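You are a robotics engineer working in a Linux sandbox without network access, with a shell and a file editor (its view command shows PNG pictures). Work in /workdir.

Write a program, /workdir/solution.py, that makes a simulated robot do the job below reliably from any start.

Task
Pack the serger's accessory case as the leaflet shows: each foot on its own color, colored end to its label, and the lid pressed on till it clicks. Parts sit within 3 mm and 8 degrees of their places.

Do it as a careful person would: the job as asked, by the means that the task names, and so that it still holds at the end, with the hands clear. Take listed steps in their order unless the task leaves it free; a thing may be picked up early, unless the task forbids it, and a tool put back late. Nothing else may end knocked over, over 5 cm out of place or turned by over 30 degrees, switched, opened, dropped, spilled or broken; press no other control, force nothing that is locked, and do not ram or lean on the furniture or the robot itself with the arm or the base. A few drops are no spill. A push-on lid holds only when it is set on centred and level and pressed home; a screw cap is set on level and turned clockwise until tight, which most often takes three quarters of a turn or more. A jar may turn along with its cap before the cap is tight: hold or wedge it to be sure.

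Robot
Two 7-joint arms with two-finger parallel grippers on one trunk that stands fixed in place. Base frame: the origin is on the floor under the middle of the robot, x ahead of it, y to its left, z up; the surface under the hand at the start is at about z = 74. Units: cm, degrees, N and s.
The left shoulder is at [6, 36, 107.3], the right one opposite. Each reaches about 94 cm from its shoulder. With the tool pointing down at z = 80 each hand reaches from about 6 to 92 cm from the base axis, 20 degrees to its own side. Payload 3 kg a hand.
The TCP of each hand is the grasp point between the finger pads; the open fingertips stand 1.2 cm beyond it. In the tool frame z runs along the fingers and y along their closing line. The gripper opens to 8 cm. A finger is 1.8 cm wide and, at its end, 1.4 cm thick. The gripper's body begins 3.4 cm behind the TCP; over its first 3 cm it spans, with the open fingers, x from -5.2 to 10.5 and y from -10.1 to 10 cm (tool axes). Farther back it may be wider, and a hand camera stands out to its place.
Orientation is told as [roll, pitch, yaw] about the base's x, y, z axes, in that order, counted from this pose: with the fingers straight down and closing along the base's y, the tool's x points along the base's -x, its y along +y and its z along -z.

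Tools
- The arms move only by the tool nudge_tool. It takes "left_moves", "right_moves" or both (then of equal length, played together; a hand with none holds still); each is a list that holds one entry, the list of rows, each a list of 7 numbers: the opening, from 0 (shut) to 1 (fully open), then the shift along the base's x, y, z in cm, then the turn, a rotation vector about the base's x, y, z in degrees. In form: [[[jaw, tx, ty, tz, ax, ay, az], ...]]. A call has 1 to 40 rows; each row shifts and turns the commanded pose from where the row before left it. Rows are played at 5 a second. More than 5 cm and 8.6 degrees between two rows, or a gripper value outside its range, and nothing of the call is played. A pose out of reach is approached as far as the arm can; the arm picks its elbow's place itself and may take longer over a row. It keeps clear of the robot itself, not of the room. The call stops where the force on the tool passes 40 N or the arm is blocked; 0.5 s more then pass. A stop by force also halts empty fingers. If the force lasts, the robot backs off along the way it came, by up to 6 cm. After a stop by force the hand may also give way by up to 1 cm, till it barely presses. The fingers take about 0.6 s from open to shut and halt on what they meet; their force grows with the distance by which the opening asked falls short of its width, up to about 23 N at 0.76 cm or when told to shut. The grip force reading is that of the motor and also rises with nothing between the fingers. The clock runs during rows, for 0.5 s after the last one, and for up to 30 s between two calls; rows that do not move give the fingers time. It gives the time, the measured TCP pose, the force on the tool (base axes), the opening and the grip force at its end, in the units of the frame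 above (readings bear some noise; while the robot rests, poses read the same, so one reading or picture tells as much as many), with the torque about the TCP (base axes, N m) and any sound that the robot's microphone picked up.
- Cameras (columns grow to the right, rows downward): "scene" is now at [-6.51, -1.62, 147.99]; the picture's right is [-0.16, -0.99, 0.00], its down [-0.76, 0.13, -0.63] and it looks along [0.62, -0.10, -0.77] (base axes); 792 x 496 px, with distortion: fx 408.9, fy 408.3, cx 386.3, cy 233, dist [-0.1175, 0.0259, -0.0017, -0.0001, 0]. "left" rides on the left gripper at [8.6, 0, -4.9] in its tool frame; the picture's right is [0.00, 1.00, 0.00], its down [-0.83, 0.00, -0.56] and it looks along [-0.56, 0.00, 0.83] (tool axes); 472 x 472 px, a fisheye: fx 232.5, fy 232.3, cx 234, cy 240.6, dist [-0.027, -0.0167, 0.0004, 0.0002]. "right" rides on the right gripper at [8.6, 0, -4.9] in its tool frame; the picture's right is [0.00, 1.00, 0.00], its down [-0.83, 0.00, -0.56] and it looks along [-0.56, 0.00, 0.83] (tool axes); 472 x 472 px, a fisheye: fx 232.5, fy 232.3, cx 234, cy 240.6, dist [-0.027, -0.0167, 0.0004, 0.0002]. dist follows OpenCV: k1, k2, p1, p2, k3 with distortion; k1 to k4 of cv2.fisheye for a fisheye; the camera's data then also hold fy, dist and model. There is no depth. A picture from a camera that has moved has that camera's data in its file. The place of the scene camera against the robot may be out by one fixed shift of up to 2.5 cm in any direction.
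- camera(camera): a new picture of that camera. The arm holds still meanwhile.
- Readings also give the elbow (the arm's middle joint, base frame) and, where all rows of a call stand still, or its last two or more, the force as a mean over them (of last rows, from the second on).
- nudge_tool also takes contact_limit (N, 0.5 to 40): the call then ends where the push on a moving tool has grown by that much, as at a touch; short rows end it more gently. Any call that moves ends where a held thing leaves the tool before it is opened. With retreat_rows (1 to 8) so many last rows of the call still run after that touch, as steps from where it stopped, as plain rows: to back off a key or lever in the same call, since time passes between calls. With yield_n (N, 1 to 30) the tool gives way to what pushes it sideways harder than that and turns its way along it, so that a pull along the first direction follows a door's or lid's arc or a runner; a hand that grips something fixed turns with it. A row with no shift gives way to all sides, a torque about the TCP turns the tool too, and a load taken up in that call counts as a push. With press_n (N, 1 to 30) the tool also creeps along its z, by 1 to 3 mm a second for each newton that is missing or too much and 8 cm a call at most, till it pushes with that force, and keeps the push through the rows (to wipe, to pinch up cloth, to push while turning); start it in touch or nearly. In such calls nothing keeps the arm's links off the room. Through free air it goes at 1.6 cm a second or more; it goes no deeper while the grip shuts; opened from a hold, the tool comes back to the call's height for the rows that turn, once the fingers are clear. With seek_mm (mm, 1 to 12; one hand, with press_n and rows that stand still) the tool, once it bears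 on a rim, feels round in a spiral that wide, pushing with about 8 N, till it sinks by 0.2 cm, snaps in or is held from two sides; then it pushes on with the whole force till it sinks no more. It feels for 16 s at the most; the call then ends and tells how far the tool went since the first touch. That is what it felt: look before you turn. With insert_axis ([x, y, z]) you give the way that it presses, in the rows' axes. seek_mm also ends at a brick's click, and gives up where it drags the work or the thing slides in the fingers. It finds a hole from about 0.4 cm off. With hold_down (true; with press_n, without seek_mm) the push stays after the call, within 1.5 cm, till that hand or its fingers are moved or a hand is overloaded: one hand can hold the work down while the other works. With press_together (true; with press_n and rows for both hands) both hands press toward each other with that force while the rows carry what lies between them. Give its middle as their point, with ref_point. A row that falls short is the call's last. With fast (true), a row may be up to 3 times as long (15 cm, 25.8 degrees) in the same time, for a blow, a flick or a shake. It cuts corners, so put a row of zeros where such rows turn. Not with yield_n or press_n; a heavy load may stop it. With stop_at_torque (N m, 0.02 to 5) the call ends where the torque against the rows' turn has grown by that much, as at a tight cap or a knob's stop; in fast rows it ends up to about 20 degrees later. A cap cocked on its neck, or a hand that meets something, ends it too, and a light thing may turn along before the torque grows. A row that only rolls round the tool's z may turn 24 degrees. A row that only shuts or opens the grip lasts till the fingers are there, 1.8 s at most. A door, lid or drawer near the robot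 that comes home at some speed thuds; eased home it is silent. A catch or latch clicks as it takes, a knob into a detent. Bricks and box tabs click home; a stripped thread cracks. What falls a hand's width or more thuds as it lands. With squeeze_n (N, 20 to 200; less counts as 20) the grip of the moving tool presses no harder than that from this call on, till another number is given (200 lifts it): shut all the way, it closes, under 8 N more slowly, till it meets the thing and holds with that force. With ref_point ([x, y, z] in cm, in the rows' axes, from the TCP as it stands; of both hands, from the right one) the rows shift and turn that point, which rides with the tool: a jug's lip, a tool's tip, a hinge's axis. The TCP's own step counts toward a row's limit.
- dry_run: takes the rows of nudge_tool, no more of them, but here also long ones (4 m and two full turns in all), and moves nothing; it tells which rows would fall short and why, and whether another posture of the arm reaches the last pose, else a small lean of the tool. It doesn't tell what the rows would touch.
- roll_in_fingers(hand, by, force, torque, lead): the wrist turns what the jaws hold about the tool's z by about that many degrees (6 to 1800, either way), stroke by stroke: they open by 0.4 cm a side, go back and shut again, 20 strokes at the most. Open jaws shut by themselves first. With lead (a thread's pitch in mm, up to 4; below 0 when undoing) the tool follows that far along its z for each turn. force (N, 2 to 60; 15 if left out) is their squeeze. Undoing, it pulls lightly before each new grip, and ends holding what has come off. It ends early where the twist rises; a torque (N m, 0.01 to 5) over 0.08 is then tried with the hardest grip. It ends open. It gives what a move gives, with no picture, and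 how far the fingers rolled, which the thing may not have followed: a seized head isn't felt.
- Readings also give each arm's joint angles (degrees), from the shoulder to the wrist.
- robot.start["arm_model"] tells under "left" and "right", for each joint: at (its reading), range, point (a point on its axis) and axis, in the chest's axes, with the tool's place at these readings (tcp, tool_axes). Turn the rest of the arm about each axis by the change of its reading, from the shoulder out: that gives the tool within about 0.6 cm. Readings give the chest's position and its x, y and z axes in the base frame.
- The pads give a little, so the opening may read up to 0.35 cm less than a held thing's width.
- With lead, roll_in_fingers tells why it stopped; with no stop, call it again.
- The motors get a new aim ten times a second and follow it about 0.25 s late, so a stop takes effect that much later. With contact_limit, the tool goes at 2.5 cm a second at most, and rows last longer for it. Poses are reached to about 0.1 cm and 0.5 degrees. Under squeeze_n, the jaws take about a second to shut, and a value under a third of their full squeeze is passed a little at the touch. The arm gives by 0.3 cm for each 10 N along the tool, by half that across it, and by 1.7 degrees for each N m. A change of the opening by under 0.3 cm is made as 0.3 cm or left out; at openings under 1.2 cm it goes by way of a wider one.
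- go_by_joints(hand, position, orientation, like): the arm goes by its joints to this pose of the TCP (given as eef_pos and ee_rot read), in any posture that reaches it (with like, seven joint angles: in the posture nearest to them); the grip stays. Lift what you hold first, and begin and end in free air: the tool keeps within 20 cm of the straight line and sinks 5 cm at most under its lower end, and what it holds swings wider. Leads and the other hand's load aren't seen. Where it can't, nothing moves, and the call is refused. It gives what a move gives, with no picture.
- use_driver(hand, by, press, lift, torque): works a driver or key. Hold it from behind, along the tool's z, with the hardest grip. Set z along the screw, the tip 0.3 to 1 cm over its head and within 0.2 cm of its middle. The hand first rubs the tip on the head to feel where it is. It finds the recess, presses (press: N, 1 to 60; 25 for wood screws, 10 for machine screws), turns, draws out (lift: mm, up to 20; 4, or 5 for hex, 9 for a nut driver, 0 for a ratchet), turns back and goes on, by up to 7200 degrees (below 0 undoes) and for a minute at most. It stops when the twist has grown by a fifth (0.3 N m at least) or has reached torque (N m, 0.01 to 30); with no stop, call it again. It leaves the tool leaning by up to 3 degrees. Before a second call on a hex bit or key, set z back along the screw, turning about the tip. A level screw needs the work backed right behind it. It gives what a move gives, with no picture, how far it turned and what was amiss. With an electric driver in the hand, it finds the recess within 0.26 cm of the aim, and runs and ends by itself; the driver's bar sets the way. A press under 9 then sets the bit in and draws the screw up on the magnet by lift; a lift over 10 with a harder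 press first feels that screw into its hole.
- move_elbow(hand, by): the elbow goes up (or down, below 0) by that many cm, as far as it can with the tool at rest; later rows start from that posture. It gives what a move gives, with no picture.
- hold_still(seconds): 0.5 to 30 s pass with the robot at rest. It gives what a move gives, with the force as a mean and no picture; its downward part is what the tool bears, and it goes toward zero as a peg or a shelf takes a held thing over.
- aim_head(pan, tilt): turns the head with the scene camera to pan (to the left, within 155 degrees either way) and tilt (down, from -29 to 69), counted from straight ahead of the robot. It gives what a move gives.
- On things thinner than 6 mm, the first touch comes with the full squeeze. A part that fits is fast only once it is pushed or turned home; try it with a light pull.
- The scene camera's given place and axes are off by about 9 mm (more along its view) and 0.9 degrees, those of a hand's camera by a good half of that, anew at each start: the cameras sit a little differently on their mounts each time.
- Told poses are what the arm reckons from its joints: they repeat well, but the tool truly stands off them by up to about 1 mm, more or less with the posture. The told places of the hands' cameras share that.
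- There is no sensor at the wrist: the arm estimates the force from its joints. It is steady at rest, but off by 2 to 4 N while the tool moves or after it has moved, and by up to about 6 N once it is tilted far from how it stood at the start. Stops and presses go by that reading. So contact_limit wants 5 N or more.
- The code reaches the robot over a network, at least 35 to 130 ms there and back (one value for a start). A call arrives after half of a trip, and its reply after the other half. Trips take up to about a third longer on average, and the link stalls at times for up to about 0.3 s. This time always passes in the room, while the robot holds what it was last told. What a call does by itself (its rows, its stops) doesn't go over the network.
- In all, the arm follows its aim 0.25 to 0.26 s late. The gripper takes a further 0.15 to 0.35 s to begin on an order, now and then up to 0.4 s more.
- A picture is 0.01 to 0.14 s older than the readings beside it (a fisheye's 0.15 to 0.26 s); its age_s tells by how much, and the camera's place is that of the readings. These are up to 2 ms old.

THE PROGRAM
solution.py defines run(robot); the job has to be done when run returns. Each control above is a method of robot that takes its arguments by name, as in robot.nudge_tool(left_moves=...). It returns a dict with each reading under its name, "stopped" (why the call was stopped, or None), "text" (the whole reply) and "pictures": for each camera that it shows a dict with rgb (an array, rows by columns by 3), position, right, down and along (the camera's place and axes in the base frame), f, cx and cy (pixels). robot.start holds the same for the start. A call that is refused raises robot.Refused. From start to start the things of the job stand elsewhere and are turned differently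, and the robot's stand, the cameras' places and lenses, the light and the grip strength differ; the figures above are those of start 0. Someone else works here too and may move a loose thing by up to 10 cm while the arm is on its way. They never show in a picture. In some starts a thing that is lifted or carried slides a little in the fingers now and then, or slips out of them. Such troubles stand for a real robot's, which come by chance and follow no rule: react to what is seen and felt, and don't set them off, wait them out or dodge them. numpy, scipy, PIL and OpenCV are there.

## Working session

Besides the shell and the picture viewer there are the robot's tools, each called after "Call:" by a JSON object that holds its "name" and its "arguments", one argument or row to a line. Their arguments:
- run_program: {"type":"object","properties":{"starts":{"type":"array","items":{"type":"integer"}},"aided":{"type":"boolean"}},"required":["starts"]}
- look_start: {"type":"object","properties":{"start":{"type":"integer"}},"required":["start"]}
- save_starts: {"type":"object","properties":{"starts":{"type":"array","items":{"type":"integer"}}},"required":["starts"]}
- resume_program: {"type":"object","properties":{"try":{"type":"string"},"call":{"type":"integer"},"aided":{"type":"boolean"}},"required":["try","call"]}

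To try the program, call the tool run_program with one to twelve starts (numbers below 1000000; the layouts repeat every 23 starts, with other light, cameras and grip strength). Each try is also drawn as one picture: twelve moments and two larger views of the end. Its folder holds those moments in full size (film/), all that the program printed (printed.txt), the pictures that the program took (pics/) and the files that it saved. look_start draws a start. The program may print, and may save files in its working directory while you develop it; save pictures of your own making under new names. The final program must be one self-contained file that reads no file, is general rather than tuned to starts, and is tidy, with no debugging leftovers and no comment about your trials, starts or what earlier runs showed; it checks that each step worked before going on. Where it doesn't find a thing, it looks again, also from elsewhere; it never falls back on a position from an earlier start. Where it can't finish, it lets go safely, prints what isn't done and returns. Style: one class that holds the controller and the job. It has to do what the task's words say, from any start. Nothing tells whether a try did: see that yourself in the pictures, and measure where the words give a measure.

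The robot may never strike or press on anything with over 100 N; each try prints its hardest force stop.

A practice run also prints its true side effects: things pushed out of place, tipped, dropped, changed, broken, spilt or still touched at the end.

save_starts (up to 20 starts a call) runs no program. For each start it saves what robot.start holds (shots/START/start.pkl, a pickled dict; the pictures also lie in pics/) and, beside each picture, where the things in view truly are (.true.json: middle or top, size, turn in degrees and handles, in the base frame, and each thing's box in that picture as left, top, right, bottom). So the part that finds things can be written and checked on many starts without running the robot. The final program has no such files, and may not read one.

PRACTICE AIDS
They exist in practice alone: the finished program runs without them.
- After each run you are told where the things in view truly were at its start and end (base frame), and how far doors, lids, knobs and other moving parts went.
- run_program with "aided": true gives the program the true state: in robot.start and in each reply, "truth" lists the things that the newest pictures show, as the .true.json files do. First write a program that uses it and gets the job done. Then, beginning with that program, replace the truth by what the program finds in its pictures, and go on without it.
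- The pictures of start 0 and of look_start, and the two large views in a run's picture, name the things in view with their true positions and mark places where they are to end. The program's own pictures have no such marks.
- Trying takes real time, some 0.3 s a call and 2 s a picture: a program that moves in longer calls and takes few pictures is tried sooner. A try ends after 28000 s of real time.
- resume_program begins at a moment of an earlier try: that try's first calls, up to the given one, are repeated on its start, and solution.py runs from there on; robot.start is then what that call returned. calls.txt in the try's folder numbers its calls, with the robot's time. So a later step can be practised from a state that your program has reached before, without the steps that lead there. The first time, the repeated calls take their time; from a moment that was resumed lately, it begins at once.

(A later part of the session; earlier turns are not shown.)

View /workdir/tmp/a.png

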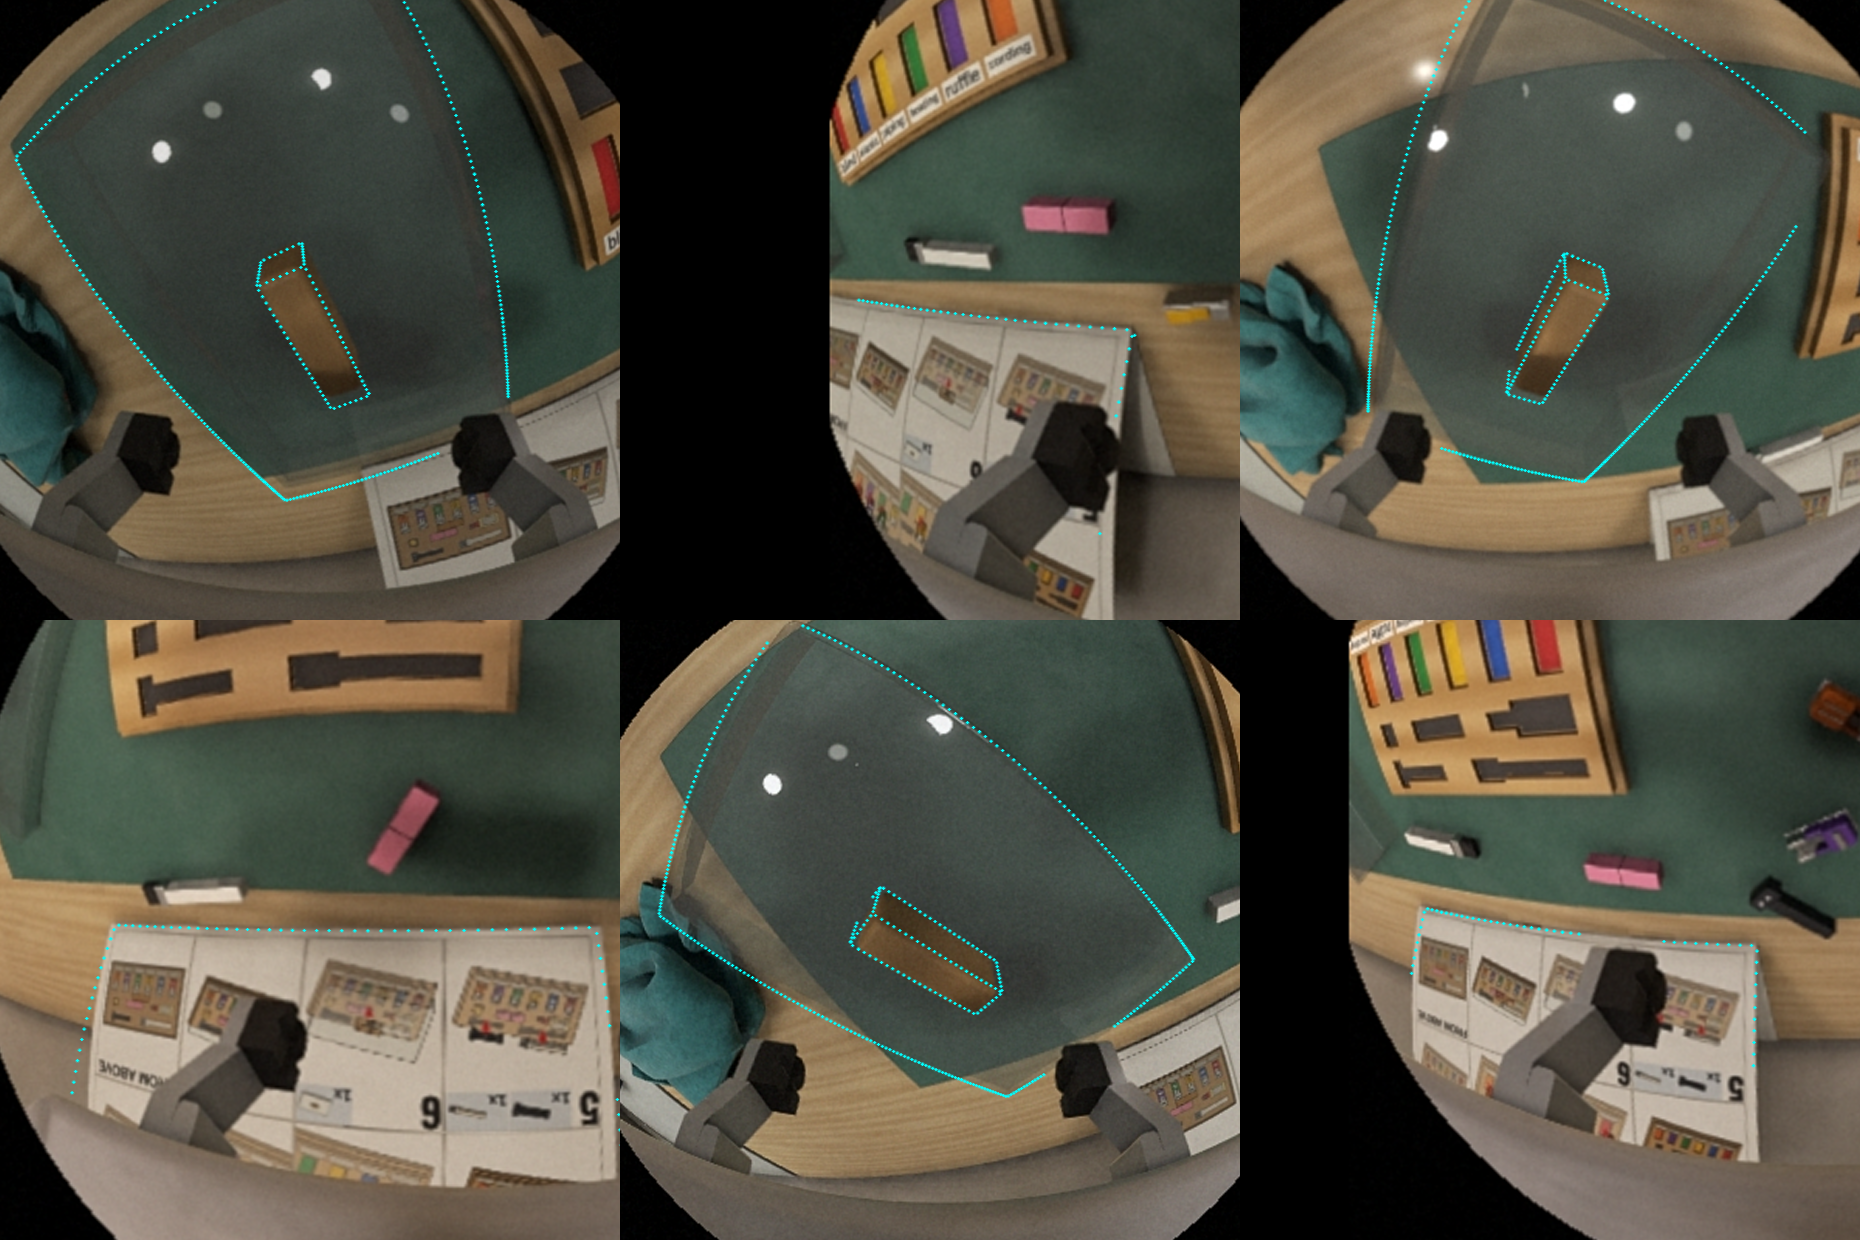

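```bash
cd /workdir && cat src/a_geometry.py src/b_models.py
```

```text
"""Packs the serger's accessory case and presses its lid on.

Everything is found in the hand cameras' pictures. Lengths are in cm, angles in degrees, and a pose is a
4 x 4 matrix in the base frame.
"""
from itertools import product
from types import SimpleNamespace as Record

import cv2
import numpy as np
from numpy.linalg import inv, norm
from scipy.spatial import ConvexHull
from scipy.spatial.transform import Rotation

# ---------------------------------------------------------------------------------------------- geometry

X, Y, Z = np.eye(3)


def unit(vector):
    return vector / (norm(vector, axis=-1, keepdims=True) + 1e-12)


def pose_of(place=(0, 0, 0), turn=(0, 0, 0)):
    """Poses from places and rotation vectors; either may be a stack."""
    place, turn = np.broadcast_arrays(np.asarray(place, float), np.asarray(turn, float))
    pose = np.zeros(place.shape[:-1] + (4, 4))
    pose[..., :3, :3] = Rotation.from_rotvec(turn.copy(), degrees=True).as_matrix()
    pose[..., :3, 3], pose[..., 3, 3] = place, 1
    return pose


def pose_from_axes(x, y, z, place):
    return np.vstack([np.column_stack([x, y, z, place]), [0, 0, 0, 1]])


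def moved(pose, shift=(0, 0, 0), turn=(0, 0, 0)):
    """The pose, shifted and turned about its own origin, both in base axes."""
    result = pose_of(turn=turn) @ pose
    result[..., :3, 3] = pose[..., :3, 3] + shift
    return result


def change(old, new):
    """The shift and the turn that take one pose to another."""
    turn = Rotation.from_matrix(new[..., :3, :3] @ np.swapaxes(old[..., :3, :3], -1, -2))
    return new[..., :3, 3] - old[..., :3, 3], turn.as_rotvec(degrees=True)


def carry(pose, points):
    return np.asarray(points) @ np.swapaxes(pose[..., :3, :3], -1, -2) + (
        pose[:3, 3] if pose.ndim == 2 else pose[:, None, :3, 3])


def heading(vector):
    return np.degrees(np.arctan2(vector[1], vector[0]))


def angle(a, b):
    return np.degrees(np.arccos(np.clip(unit(a) @ unit(b), -1, 1)))


def box(material, xs, ys, zs):
    """A solid: its material and two rings of corners. A single number is a half width."""
    xs, ys, zs = [(-span, span) if np.isscalar(span) else span for span in (xs, ys, zs)]
    ring = [(xs[0], ys[0]), (xs[1], ys[0]), (xs[1], ys[1]), (xs[0], ys[1])]
    return material, np.array([[(x, y, z) for x, y in ring] for z in zs], float)


def slab(material, *ends):
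    """A solid between two level rectangles, each given as (xs, ys, z)."""
    return material, np.array([box(material, xs, ys, (z, z))[1][0] for xs, ys, z in ends])


def cone(material, axis, centre, span, radii, sides=12):
    turns = np.arange(sides) * 2 * np.pi / sides
    ring = np.outer(np.cos(turns), np.roll(axis, 1)) + np.outer(np.sin(turns), np.roll(axis, 2))
    return material, np.array([centre + axis * end + ring * radius for end, radius in zip(span, radii)])


def shape(*solids, spacing=0.2):
    """A model made of convex solids, with points spread along their edges and over their faces."""
    planes, edges, tangents, skin = [], [], [], []
    for index, (_, rings) in enumerate(solids):
        hull = ConvexHull(rings.reshape(-1, 3))
        planes.append(np.unique(hull.equations.round(5) + 0.0, axis=0))
        for a, b in zip(np.vstack([*rings, rings[0]]), np.vstack([*np.roll(rings, 1, axis=1), rings[1]])):
            count = int(norm(b - a) / spacing + 0.7)
            edges += [a + (b - a) * (i + 0.5) / count for i in range(count)]
            tangents += [unit(b - a)] * count
        for (a, b, c), plane in zip(hull.points[hull.simplices], hull.equations):
            area = norm(np.cross(b - a, c - a)) / 2
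            count = int(area / (1.6 * spacing) ** 2) + 1
            shares = (np.outer(np.arange(count), (0.7549, 0.5698)) + 1 / 3) % 1
            shares = np.where(shares.sum(1, keepdims=True) > 1, 1 - shares, shares)
            skin += [(*point, *plane[:3] * area / count, index) for point in a + shares @ [b - a, c - a]]
    single = np.unique(np.round(np.array(edges) / 0.05 + 0.013), axis=0, return_index=True)[1]
    counts = [len(faces) for faces in planes]
    corners, skin = np.vstack([rings.reshape(-1, 3) for _, rings in solids]), np.array(skin)
    model = Record(solids=solids, planes=np.vstack(planes), first=np.cumsum([0] + counts[:-1]),
                   owner=np.repeat(range(len(solids)), counts), materials=np.array([m for m, _ in solids]),
                   edges=np.array(edges)[single], tangents=np.array(tangents)[single], corners=corners,
                   low=corners.min(0), high=corners.max(0), exposure={})
    outside = clearance(model, np.eye(4), skin[:, :3] + 0.005 * unit(skin[:, 3:6])) > 0
    skin = skin[outside & (model.materials[skin[:, 6].astype(int)] != 'clear')]
    model.skin, model.facets, model.paint = skin[:, :3], skin[:, 3:6], model.materials[skin[:, 6].astype(int)]
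    return model


def cast(model, pose, eyes, rays):
    """For each ray from its eye: how far it goes to the model (inf if it misses), and the face it meets."""
    normals = model.planes[:, :3] @ pose[:3, :3].T
    slope = normals @ rays.T + 1e-12
    reach = -(normals @ np.atleast_2d(eyes - pose[:3, 3]).T + model.planes[:, 3:]) / slope
    entering = np.where(slope < 0, reach, -np.inf)
    enter = np.maximum.reduceat(entering, model.first)
    leave = np.minimum.reduceat(np.where(slope > 0, reach, np.inf), model.first)
    enter[(enter > leave) | (enter < 0)] = np.inf
    return enter.min(0), np.where(model.owner[:, None] == enter.argmin(0), entering, -np.inf).argmax(0)


def clearance(model, pose, points):
    """How far points lie outside the model, face by face (below 0 inside it)."""
    heights = carry(inv(pose), points) @ model.planes[:, :3].T + model.planes[:, 3]
    return np.maximum.reduceat(heights, model.first, axis=-1).min(-1)


def exposed(model, direction):
    """Which of the model's face points can be seen from a direction in its own axes."""
    if direction not in model.exposure:
        way = unit(np.array(direction, float))
        model.exposure[direction] = cast(model, np.eye(4), model.skin + 200 * way, -way[None])[0] > 199.8
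    return model.exposure[direction]


def ground_under(supports, points):
    """The height of the table, or of the highest support, under each point."""
    heights = np.full(points.shape[:-1], TABLE_TOP)
    for model, pose in supports:
        over = (abs(carry(inv(pose), points)[..., :2]) < model.high[:2]).all(-1)
        heights[over] = np.maximum(heights[over], pose[2, 3] + model.high[2])
    return heights


def settled(model, poses, supports):
    """The poses, raised or lowered till the model touches what is under it."""
    points = carry(poses, model.edges[::3])
    gaps = (points[..., 2] - ground_under(supports, points)).min(-1)
    return moved(poses, np.multiply.outer(max(model.low[2], 0) - gaps, Z))

# ------------------------------------------------------------------------------------------------ models

TABLE_TOP = 74.0
MAT = shape(box('mat', 15, 38, (0, 0.9)), spacing=1.0)
POCKET_FLOOR = 1.5
FOOT_COLOURS = ['red', 'blue', 'yellow', 'green', 'purple', 'orange']
FOOT_PLACES = dict(zip(FOOT_COLOURS, np.linspace(-9.5, 9.5, 6)))
RECESSES = [((-10.6, -5.9), (0.55, 3.15)), ((-5.9, -3.7), (1.16, 2.54)), ((-1.19, 4.81), (0.95, 2.75)),
            ((7.48, 9.58), (0.8, 2.9)), ((-10.6, -3.6), (4.65, 6.05)), ((-3.6, -0.8), (4.35, 6.35)),
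            ((2.53, 8.13), (4.65, 6.05)), ((8.13, 9.53), (4.05, 6.65))]
CASE = shape(box('wood', 12.35, 7.77, (0, 1.2)), box('wood', 11.8, 7.2, (1.2, 1.99)),
             *[box('felt', xs, ys, (1.99, 2)) for xs, ys in RECESSES],
             *[box(colour, (x - 1, x + 1), (-5.27, -0.67), (1.99, 2)) for colour, x in FOOT_PLACES.items()],
             *[box('white', (x - 1.71, x + 1.71), (-6.78, -5.56), (1.99, 2)) for x in FOOT_PLACES.values()], spacing=0.4)


def foot(colour, top, trim):
    """A presser foot along x: a steel sole, the coloured block at -x and two walls that end in steel."""
    solids = [box('steel', 2.18, 0.87, (0.05, 0.22)), box(colour, (-2.09, -0.35), 0.87, (0.22, top))]
    for side in (-1, 1):
        solids += [box(colour, (-0.35, 0.85), (0.61 * side, 0.89 * side), (0.22, 1.04)),
                   box('steel', (0.85, 2.07), (0.57 * side, 0.83 * side), (0.22, 1.19))]
    trims = {'wheel': [cone('steel', Z, X * -1.27, (top, top + 0.32), (0.48, 0.48))],
             'roller': [box('steel', (-1.45, -1.0), 0.65, (top, top + 0.16))],
             'wires': [box('steel', (-1.87, -0.47), ys, (top, top + 0.07)) for ys in ((-0.33, -0.23), (0.23, 0.33))]}
    return shape(*solids, *trims[trim])


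def part(name, model, mark, seat, turn=0, grip=0.0, rolls=(90, -90, 180)):
    """A part with the material that marks it, its pose in the case and where along it to grip."""
    return Record(name=name, model=model, mark=mark, seat=pose_of((*seat, POCKET_FLOOR), Z * turn), grip=grip, tilt=12,
                  rests=[(0, 0.0)] + [(roll, 0.3) for roll in rolls])


PARTS = [part(name + ' foot', foot(colour, top, trim), colour, (FOOT_PLACES[colour], -2.97), 90)
         for name, colour, top, trim in [('piping', 'yellow', 1.34, 'wires'), ('elastic', 'blue', 1.22, 'roller'),
                                         ('blind hem', 'red', 1.18, 'wheel'), ('cording', 'orange', 1.47, 'wires'),
                                         ('ruffle', 'purple', 1.38, 'roller'), ('beading', 'green', 1.3, 'wheel')]] + [
    part('thimble', shape(*[cone('brass', Z, 0, span, radii) for span, radii in [
        ((0, 0.22), (0.95, 0.95)), ((0.22, 1.77), (0.87, 0.77)), ((1.77, 2.08), (0.77, 0.55)),
        ((2.08, 2.2), (0.55, 0.15))]]), 'brass', (8.53, 1.85), rolls=(90,)),
    part('needle case', shape(box('pink', 2.85, 0.76, (0.08, 1.45))), 'pink', (1.81, 1.85), rolls=()),
    part('oil bottle', shape(box('cream', (-3.28, 1.08), 1.15, (0.08, 1.65)), box('white', (-2.57, 0.44), 0.8, (1.65, 1.7)),
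                             cone('red', X, Z * 0.85, (1.08, 1.98), (0.56, 0.56)),
                             cone('red', X, Z * 0.85, (1.98, 3.35), (0.33, 0.17))), 'cream', (-7.15, 1.85), grip=-0.5),
    part('needle inserter', shape(box('black', (-3.4, 2.22), 0.6, (0, 1.22)), box('black', (2.22, 3.38), 1.17, (0, 1.38)),
                                  *[box('white', (2.66, 2.94), ys, (1.38, 1.4)) for ys in ((-0.54, -0.26), (0.26, 0.54))]),
         'black', (6.03, 5.35), grip=0.3, rolls=(90,)),
    part('looper brush', shape(box('white', (-4.8, 2.25), 0.59, (0, 1.21)), box('steel', (2.25, 3.14), 0.72, (0, 1.25)),
                               box('black', (3.14, 4.76), 0.84, (0.03, 1.16))), 'white', (-5.7, 5.35), grip=0.5, rolls=(90,))]

FINGER = shape(box('black', 0.9, (0, 1.4), (-0.5, 1.22)), slab('steel', (1.1, (2.0, 3.3), -2.2), (0.9, (0.3, 1.4), -0.5)),
               box('steel', 1.1, (1.6, 3.3), (-3.4, -2.2)), spacing=0.4)
LID = Record(name='lid', mark='wood', rests=[(0, 0.0)], tilt=2,
             model=shape(box('clear', 12.15, 7.55, (0, 3.6)), box('wood', 3, 0.8, (3.6, 5.6)), spacing=0.25))
EMPTY_CASE = Record(name='case', model=CASE, mark='purple', rests=[(0, 0.0)], tilt=0)
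LEAFLET = shape(slab('white', ((0, 19.3), 21, 0), ((9.5, 9.8), 21, 26.5)), spacing=1.0)
LEAFLET_FOOT = shape(slab('white', ((0, 0.1), 21, 0), ((1.1, 1.2), 21, 3)), box('bare', (-2.5, 0), 24, (-0.01, 0)),
                     box('bare', (0, 5), (-25, -22), (-0.01, 0)), box('bare', (0, 5), (22, 25), (-0.01, 0)), spacing=0.6)


def fingers(tool, opening):
    return [(FINGER, tool @ pose_of(turn=Z * turn) @ pose_of(Y * opening / 2)) for turn in (0, 180)]
```

```bash
cd /workdir && cat src/c_vision.py && cat dev/vis0.py
```

```text
# ------------------------------------------------------------------------------------------------ vision

MOUNT = pose_from_axes(Y, unit(np.array([-0.827, 0, -0.562])), unit(np.array([-0.562, 0, 0.827])), (8.6, 0, -4.88))


# Per material: its hue as log(red / green) and log(blue / green), the spread along and across that hue,
# and its log brightness with that one's spread.
SHADES = {'table': (0.16, -0.24, 0.06, 0.02, 4.5, 0.45), 'mat': (-0.3, -0.09, 0.05, 0.05, 3.6, 0.6),
          'wood': (0.23, -0.34, 0.07, 0.025, 4.7, 0.45), 'felt': (0.05, 0.0, 0.05, 0.05, 3.6, 0.45),
          'white': (0.0, -0.01, 0.04, 0.04, 4.6, 0.45), 'steel': (0.0, -0.03, 0.09, 0.08, 4.3, 0.55),
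          'black': (0.02, -0.03, 0.12, 0.07, 2.8, 0.5), 'cream': (0.1, -0.42, 0.08, 0.03, 4.4, 0.55),
          'brass': (0.27, -1.1, 0.27, 0.13, 4.1, 0.7), 'pink': (0.54, 0.23, 0.06, 0.04, 4.5, 0.6),
          'red': (1.05, -0.06, 0.3, 0.09, 4.2, 0.8), 'orange': (0.67, -0.73, 0.26, 0.13, 4.3, 0.8),
          'yellow': (0.29, -1.27, 0.38, 0.09, 4.3, 0.7), 'green': (-0.7, -0.64, 0.26, 0.09, 3.6, 0.8),
          'blue': (-0.38, 0.62, 0.21, 0.09, 3.9, 0.8), 'purple': (0.35, 0.69, 0.23, 0.06, 3.7, 0.8)}
ON_GROUND = (0.5, 0.5, 0.02, 0.1, 0.1, 4)
USUAL_TINT = np.array([0.07, -0.12])


def view_of(picture, mount, tint):
    """A hand camera's picture, with the tool's pose at that moment and the calibrated camera pose."""
    axes = Rotation.from_matrix(np.column_stack([picture['right'], picture['down'], picture['along']])).as_matrix()
    tool = pose_from_axes(*axes.T, picture['position']) @ inv(MOUNT)
    rgb = np.asarray(picture['rgb'], np.float32)
    logs = np.log(cv2.GaussianBlur(rgb, (0, 0), 0.8) / np.exp(np.float32([tint[0], 0, tint[1]])) + 1.5)
    centre = np.array([picture['cx'], picture['cy']])
    rows, columns = np.indices(rgb.shape[:2])
    return Record(light=cv2.GaussianBlur((rgb / 255) ** 2.2, (0, 0), 0.6), brightness=logs.max(-1),
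                  hue=logs[..., ::2] - logs[..., 1:2], likelihoods={},
                  usable=((np.hypot(columns - centre[0], rows - centre[1]) < 222) & (rows < 375)).astype(np.uint8),
                  tool=tool, camera=tool @ mount, focus=np.array([picture['f'], picture['fy']]), centre=centre,
                  lens=np.r_[np.asarray(picture['dist'])[::-1], 1])


def project(view, points, camera=None):
    local = carry(inv(view.camera if camera is None else camera), points)
    off_axis = np.hypot(local[..., 0], local[..., 1]) + 1e-9
    bend = np.minimum(np.arctan2(off_axis, local[..., 2]), 1.4)
    return local[..., :2] * (bend * np.polyval(view.lens, bend * bend) / off_axis)[..., None] * view.focus + view.centre


def rays_of(view, pixels):
    flat = (pixels - view.centre) / view.focus
    bend = radius = norm(flat, axis=-1, keepdims=True) + 1e-9
    for _ in range(5):
        bend = radius / np.polyval(view.lens, bend * bend)
    return np.concatenate([flat * np.sin(bend) / radius, np.cos(bend)], -1) @ view.camera[:3, :3].T


def sample(image, pixels):
    """The image's values at an array of pixel places."""
    rows = np.asarray(pixels, np.float32).reshape(-1, pixels.shape[-2], 2)
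    values = cv2.remap(image, rows, None, cv2.INTER_LINEAR)
    return values.reshape(pixels.shape[:-1] + image.shape[2:])


def screened(view, things):
    """The view without the pixels that show these models at these poses."""
    covered = np.zeros_like(view.usable)
    for model, pose in things:
        for _, rings in model.solids:
            corners = carry(pose, rings.reshape(-1, 3))
            outline = project(view, (corners[:, None] + corners).reshape(-1, 3) / 2)
            if (carry(inv(view.camera), corners)[:, 2] > 0).any():
                cv2.fillConvexPoly(covered, cv2.convexHull(outline.round().astype(np.int32)), 1)
    return Record(**{**vars(view), 'usable': view.usable & ~cv2.dilate(covered, np.ones((7, 7), np.uint8))})


def likelihood(view, material):
    if material not in view.likelihoods:
        *hue, along, across, brightness, spread = SHADES[material]
        way = unit(np.array(hue))
        offsets = (view.hue - np.float32(hue)) @ np.float32([way, (-way[1], way[0])]).T
        variances = np.float32([along, across]) ** 2 + np.exp(-2 * view.brightness)[..., None]
        view.likelihoods[material] = ((1 + (offsets ** 2 / variances).sum(-1) / 8) ** -5 / np.sqrt(variances.prod(-1))
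                                      * np.exp(-((view.brightness - brightness) / spread) ** 2 / 2))
    return view.likelihoods[material]


def evidence(view, material):
    """Per pixel, from -1 to 1: whether it shows this material rather than the table, the mat or the case."""
    own = likelihood(view, material)
    rivals = {'table', 'mat', 'wood'} | ({'black', 'white'} if material in ('black', 'white') else set())
    other = 0.3 + sum(likelihood(view, name) for name in rivals - {material})
    verdict = (own - other) / (own + other)
    return (0.4 * verdict + 0.2 if material == 'steel' else verdict) * view.usable


def support(model, poses, view, maps):
    """For a stack of poses: the area (square cm) by which the picture speaks for each, and the area in sight."""
    eyes = carry(inv(poses), view.camera[None, :3, 3])
    sight = (eyes - model.skin).astype(np.float32)
    distances = norm(sight, axis=-1)
    areas = np.maximum((sight * model.facets).sum(-1), 0) * (distances.mean() / distances) ** 2 / distances
    ways, which = np.unique(np.round(unit(eyes[:, 0]) * 3), axis=0, return_inverse=True)
    areas *= np.array([exposed(model, tuple(way)) for way in ways])[which.ravel()]
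    pixels = project(view, carry(poses, model.skin))
    total = sum((sample(maps[name], pixels[:, model.paint == name]) * areas[:, model.paint == name]).sum(1)
                for name in maps)
    return total, (sample(view.usable, pixels) * areas).sum(1)


def evidence_maps(model, view):
    return {name: evidence(view, name) for name in set(model.paint)}


def agreement(model, pose, views):
    """From -1 to 1: how well the views show the model at this pose. What is out of sight counts for nothing."""
    total, area = np.sum([support(model, pose[None], view, evidence_maps(model, view)) for view in views], (0, 2))
    return total / (area + 1)


def climb(worth, spread, rounds=7, count=160):
    """The step of the highest worth, by drawing ever closer around the best draws."""
    random, step, spread = np.random.default_rng(0), np.zeros(len(spread)), np.array(spread, float)
    for _ in range(rounds):
        draws = np.vstack([step, step + random.normal(size=(count, len(step))) * spread])
        best = draws[np.argsort(-worth(draws))[:count // 8]]
        step, spread = best.mean(0), 0.7 * best.std(0) + 0.3 * spread
    return step


def patches(view, material, height):
    """Middles of the patches of a material, taken to lie at this height, with their areas; largest first."""
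    mask = cv2.morphologyEx((evidence(view, material) > 0.2).astype(np.uint8), cv2.MORPH_OPEN, np.ones((2, 2)))
    _, _, stats, middles = cv2.connectedComponentsWithStats(mask)
    rays, eye = rays_of(view, middles[1:]), view.camera[:3, 3]
    depths = (height - eye[2]) / np.minimum(rays[:, 2], -1e-3)
    areas = stats[1:, 4] * (depths / view.focus[0]) ** 2
    return [(eye + rays[i] * depths[i], areas[i]) for i in np.argsort(-areas) if rays[i, 2] < -0.4]


def search(thing, place, views, supports):
    """The pose that best explains a patch of the thing's mark near a place, and what speaks for that pose."""
    model, maps = thing.model, [evidence_maps(thing.model, view) for view in views]

    def worth(poses):
        return np.mean([support(model, poses, view, known)[0] for view, known in zip(views, maps)], 0)

    def varied(start, steps):
        poses = moved(start, np.c_[steps[:, :2], 0 * steps[:, 0]], steps[:, 2:])
        return settled(model, moved(poses, start[:3, :3] @ mark - poses[:, :3, :3] @ mark), supports)

    mark, slack, results = model.skin[model.paint == thing.mark].mean(0), 0.3 + 0.08 * model.high[0], []
    for roll, doubt in thing.rests:
        starts = pose_of(turn=np.outer(np.arange(0, 360, 15), Z)) @ pose_of(turn=X * roll)
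        starts = settled(model, moved(starts, place - starts[:, :3, :3] @ mark), supports)
        sight = place - views[0].camera[:3, 3]
        starts = settled(model, moved(starts, np.outer(carry(starts, mark[None])[:, 0, 2] - place[2], sight / sight[2])),
                         supports)
        first = worth(starts)
        rival = np.argmax(np.where(starts[:, :3, 0] @ starts[first.argmax(), :3, 0] < 0.5, first, -np.inf))
        for start in starts[[first.argmax(), rival]]:
            def tilt_worth(steps):
                return worth(varied(start, steps)) - 0.015 * norm(steps[:, 2:4], axis=1)
            step = climb(tilt_worth, (slack, slack, thing.tilt, thing.tilt, 12))[None]
            results.append((tilt_worth(step)[0] - doubt, varied(start, step)[0]))
    return max(results, key=lambda result: result[0])


def find_mat(views, near):
    maps = [evidence_maps(MAT, view) for view in views]

    def placed(steps):
        return pose_of(np.r_[near[:2], TABLE_TOP] + steps * (1, 1, 0), steps * Z)

    step = climb(lambda steps: sum(support(MAT, placed(steps), view, known)[0] for view, known in zip(views, maps)),
                 (8, 8, 5), rounds=9, count=64)
    return fit(MAT, placed(step), views, ON_GROUND, reaches=(8, 5, 3, 2))


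def find_leaflet(views, mat):
    """The leaflet's pose, from the white foot of its front page with bare table round it; None if there is none."""
    maps = [{'white': white, 'bare': -white} for white in (evidence(view, 'white') for view in views)]

    def placed(steps):
        return mat @ pose_of(X * (MAT.high[0] + 5) + steps * (1, 1, 0), steps * Z)

    def counted(steps):
        return sum(np.array(support(LEAFLET_FOOT, placed(steps), view, known)) for view, known in zip(views, maps))

    step = climb(lambda steps: counted(steps)[0], (3, 12, 4), rounds=10)
    total, area = counted(step[None])[:, 0]
    print('leaflet agreement', total / area)
    return fit(LEAFLET, placed(step), views, ON_GROUND, reaches=(5, 3, 2)) if total > 0.5 * area else None


def find_edges(model, pose, view, reach):
    """Model points on visible edges, each with the edge's normal in the picture and where it was found."""
    eye, points = view.camera[:3, 3], carry(pose, model.edges)
    pixels = project(view, points)
    normals = unit(project(view, carry(pose, model.edges + 0.01 * model.tangents)) - pixels)[:, ::-1] * (1, -1)
    (depth_a, face_a), (depth_b, face_b) = [cast(model, pose, eye, rays_of(view, pixels + side * normals))
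                                            for side in (-0.6, 0.6)]
    depth_a, depth_b = np.minimum(depth_a, 1e3), np.minimum(depth_b, 1e3)
    outline = abs(depth_a - depth_b) > 0.6
    seam = model.materials[model.owner[face_a]] != model.materials[model.owner[face_b]]
    crease = (model.planes[face_a, :3] * model.planes[face_b, :3]).sum(1) < 0.7
    on_surface = abs(np.minimum(depth_a, depth_b) - norm(points - eye, axis=1)) < 0.25
    keep = np.flatnonzero(on_surface & (outline | seam | crease) & (sample(view.usable, pixels) > 0))
    steps = np.arange(-reach - 1.5, reach + 1.6, 0.5)
    lines = pixels[keep, None] + normals[keep, None] * steps[:, None]
    if not len(keep):
        return Record(points=points[:0], normals=normals[:0], found=pixels[:0], weights=np.zeros(0))
    profile = sample(view.light, lines)
    slope = norm(profile[:, 2:] - profile[:, :-2], axis=-1)
    before, middle, after = slope[:, :-2], slope[:, 1:-1], slope[:, 2:]
    peaks = np.where((middle >= before) & (middle > after), middle, 0)
    best = (peaks * np.exp(-(steps[2:-2] / reach) ** 2)).argmax(1)
    before, peak, after = [values[np.arange(len(keep)), best] for values in (before, peaks, after)]
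    offset = steps[2:-2][best] + 0.25 * np.clip((after - before) / (2 * peak - before - after + 1e-9), -1, 1)
    return Record(points=model.edges[keep], normals=normals[keep], found=pixels[keep] + normals[keep] * offset[:, None],
                  weights=np.minimum(2 * peak / (profile.mean((1, 2)) + 0.01), 1) * np.where((outline | seam)[keep], 1, 0.6))


def edge_gaps(edges, pose, view, camera=None):
    return ((project(view, carry(pose, edges.points), camera) - edges.found) * edges.normals).sum(1)


def descend(gaps_of, weights, step, spread, reach):
    """Gauss-Newton steps on edge gaps, heedless of mistaken edges and held near zero by the spread."""
    for _ in range(3):
        gaps = gaps_of(step)
        slopes = np.array([gaps_of(step + nudge) - gaps for nudge in np.eye(len(step)) * 1e-3]) / 1e-3
        weighted = slopes * weights ** 2 / (1 + (gaps * 4 / reach) ** 2)
        step = step - np.linalg.solve(weighted @ slopes.T + np.diag(spread ** -2.0), weighted @ gaps + step / spread ** 2)
    return step


def fit(model, pose, views, spread, anchor=None, reaches=(5, 4, 3, 2, 2)):
    """Fits a pose to edges. It is held near the anchor by a spread for each of the anchor's own six axes."""
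    anchor = pose if anchor is None else anchor

    def gaps_of(step):
        trial = anchor @ pose_of(step[:3], step[3:])
        return np.concatenate([edge_gaps(edges, trial, view) for edges, view in zip(found, views)])

    for reach in reaches:
        found = [find_edges(model, pose, view, reach) for view in views]
        step = descend(gaps_of, np.concatenate([edges.weights for edges in found]),
                       np.r_[change(np.eye(4), inv(anchor) @ pose)], np.array(spread, float), reach)
        pose = anchor @ pose_of(step[:3], step[3:])
    return pose


def calibrate(views, mount, case, reaches=(16, 12, 9, 9, 6, 6, 4, 3, 2, 2)):
    """Fits the camera's place on the hand and the case's place on the mat to several views of the case."""
    def varied(step):
        return mount @ pose_of(step[:3], step[3:6]), moved(case, (*step[6:8], 0), Z * step[8])

    def gaps_of(step):
        new_mount, new_case = varied(step)
        return np.concatenate([edge_gaps(edges, new_case, view, view.tool @ new_mount)
                               for edges, view in zip(found, views)])

    for reach in reaches:
        found = [find_edges(CASE, case, view, reach) for view in views]
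        weights = np.concatenate([edges.weights for edges in found])
        mount, case = varied(descend(gaps_of, weights, np.zeros(9), np.ones(9), reach))
        for view in views:
            view.camera = view.tool @ mount
    return mount, case

import glob,pickle,time,sys
for _f in sorted(glob.glob('/workdir/src/[a-d]_*.py')): exec(compile(open(_f).read(),_f,'exec'))
np.set_printoptions(precision=3,suppress=True,linewidth=170)
def load(run): return pickle.load(open(f'/workdir/runs/{run}/log.pkl','rb'))
def save(n,im): cv2.imwrite('/workdir/tmp/'+n,np.ascontiguousarray(im[:,:,::-1]))
def grid(ims,n):
    ims=list(ims)
    while len(ims)%n: ims.append(np.zeros_like(ims[0]))
    return np.vstack([np.hstack(ims[i:i+n]) for i in range(0,len(ims),n)])
def tool_pose(r,h):
    p=np.eye(4); p[:3,:3]=Rotation.from_euler('xyz',r[h+'_ee_rot'],degrees=True).as_matrix()@np.diag([-1.,1,-1]); p[:3,3]=r[h+'_eef_pos']; return p
def truth_pose(t): return pose_of([*t['centre'][:2],t['foot_top_z'][0]],[0,0,t['yaw']])
def truths(L):
    T={}
    for l in L:
        for t in l[2]['truth']: T.setdefault(t['name'],t)
    return T
def crop(view,centre,half,size,model=None,pose=None,found=False,gain=1):
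    """magnified picture around a point with the model's visible edges"""
    c=project(view,np.array([centre]))[0]; k=size/(2*half)
    A=np.array([[k,0,size/2-k*c[0]],[0,k,size/2-k*c[1]]]); im=cv2.warpAffine(view.rgb,A,(size,size),flags=cv2.INTER_CUBIC)
    im=np.clip(im*float(gain),0,255).astype(np.uint8)
    if model is not None:
        e=find_edges(model,pose,view,2)
        for p,f in zip(project(view,carry(pose,e.points)),e.found):
            cv2.circle(im,tuple(np.round((A@[*p,1])*8).astype(int)),8,(0,255,255),-1,cv2.LINE_AA,3)
            if found: cv2.circle(im,tuple(np.round((A@[*f,1])*8).astype(int)),6,(255,0,255),-1,cv2.LINE_AA,3)
    return im
RUNS=['009_start%d'%s for s in (1,2,4,6,8,9,12,16,20,22)]
def bounds_report(model,obs,reach=2.5,quiet=False):
    """obs: list of (pose,view). robust shift of each box bound"""
    E=[(find_edges(model,p,v,reach),p,v) for p,v in obs]; out={}
    for i,(mat,rings) in enumerate(model.solids):
        lo,hi=rings.reshape(-1,3).min(0),rings.reshape(-1,3).max(0); line=[]
        for ax in range(3):
            for val in (lo[ax],hi[ax]):
                G=[];S=[];W=[]
                for e,p,v in E:
                    if not len(e.points): continue
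                    sel=(abs(e.points[:,ax]-val)<.015)&(e.points>lo-.02).all(1)&(e.points<hi+.02).all(1)
                    if not sel.any(): continue
                    g=edge_gaps(e,p,v); s=(edge_gaps(e,p@pose_of(np.eye(3)[ax]*.01),v)-g)/.01
                    G+=list(g[sel]);S+=list(s[sel]);W+=list(e.weights[sel])
                G,S,W=map(np.array,(G,S,W))
                if len(G)<10 or (W*S*S).sum()<300: line.append('%6.2f (  --- )'%val); continue
                d=0
                for _ in range(20):
                    w=W*W/(1+((G+S*d)/.5)**2); d=-(w*S*G).sum()/(w*S*S).sum()
                line.append('%6.2f (%6.2f)'%(val,val+d)); out[i,ax,val]=val+d
        if not quiet: print('%-7s'%mat,' '.join(line))
    return out
PART={p.name:p for p in PARTS}
def part_truth(t):
    return pose_of([*t['centre'][:2],t['foot_top_z'][0]],[0,0,t['yaw']+(90 if 'foot' in t['name'] else 0)])
def mounts(): return pickle.load(open('/workdir/tmp/calib.pkl','rb'))
def mkview(r,h,mount,tint=USUAL_TINT):
    v=view_of(r['pictures'][h],mount,tint); v.rgb=r['pictures'][h]['rgb']; v.opening=r[h+'_grip_width']; return v
def tint_of(views,case):
    pts=carry(case,CASE.skin[(CASE.paint=='wood')&(CASE.skin[:,2]>1.9)])
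    return np.median(np.vstack([sample(v.hue,project(v,pts))[sample(v.usable,project(v,pts))>0] for v in views]),0)-(0.22,-0.33)
```

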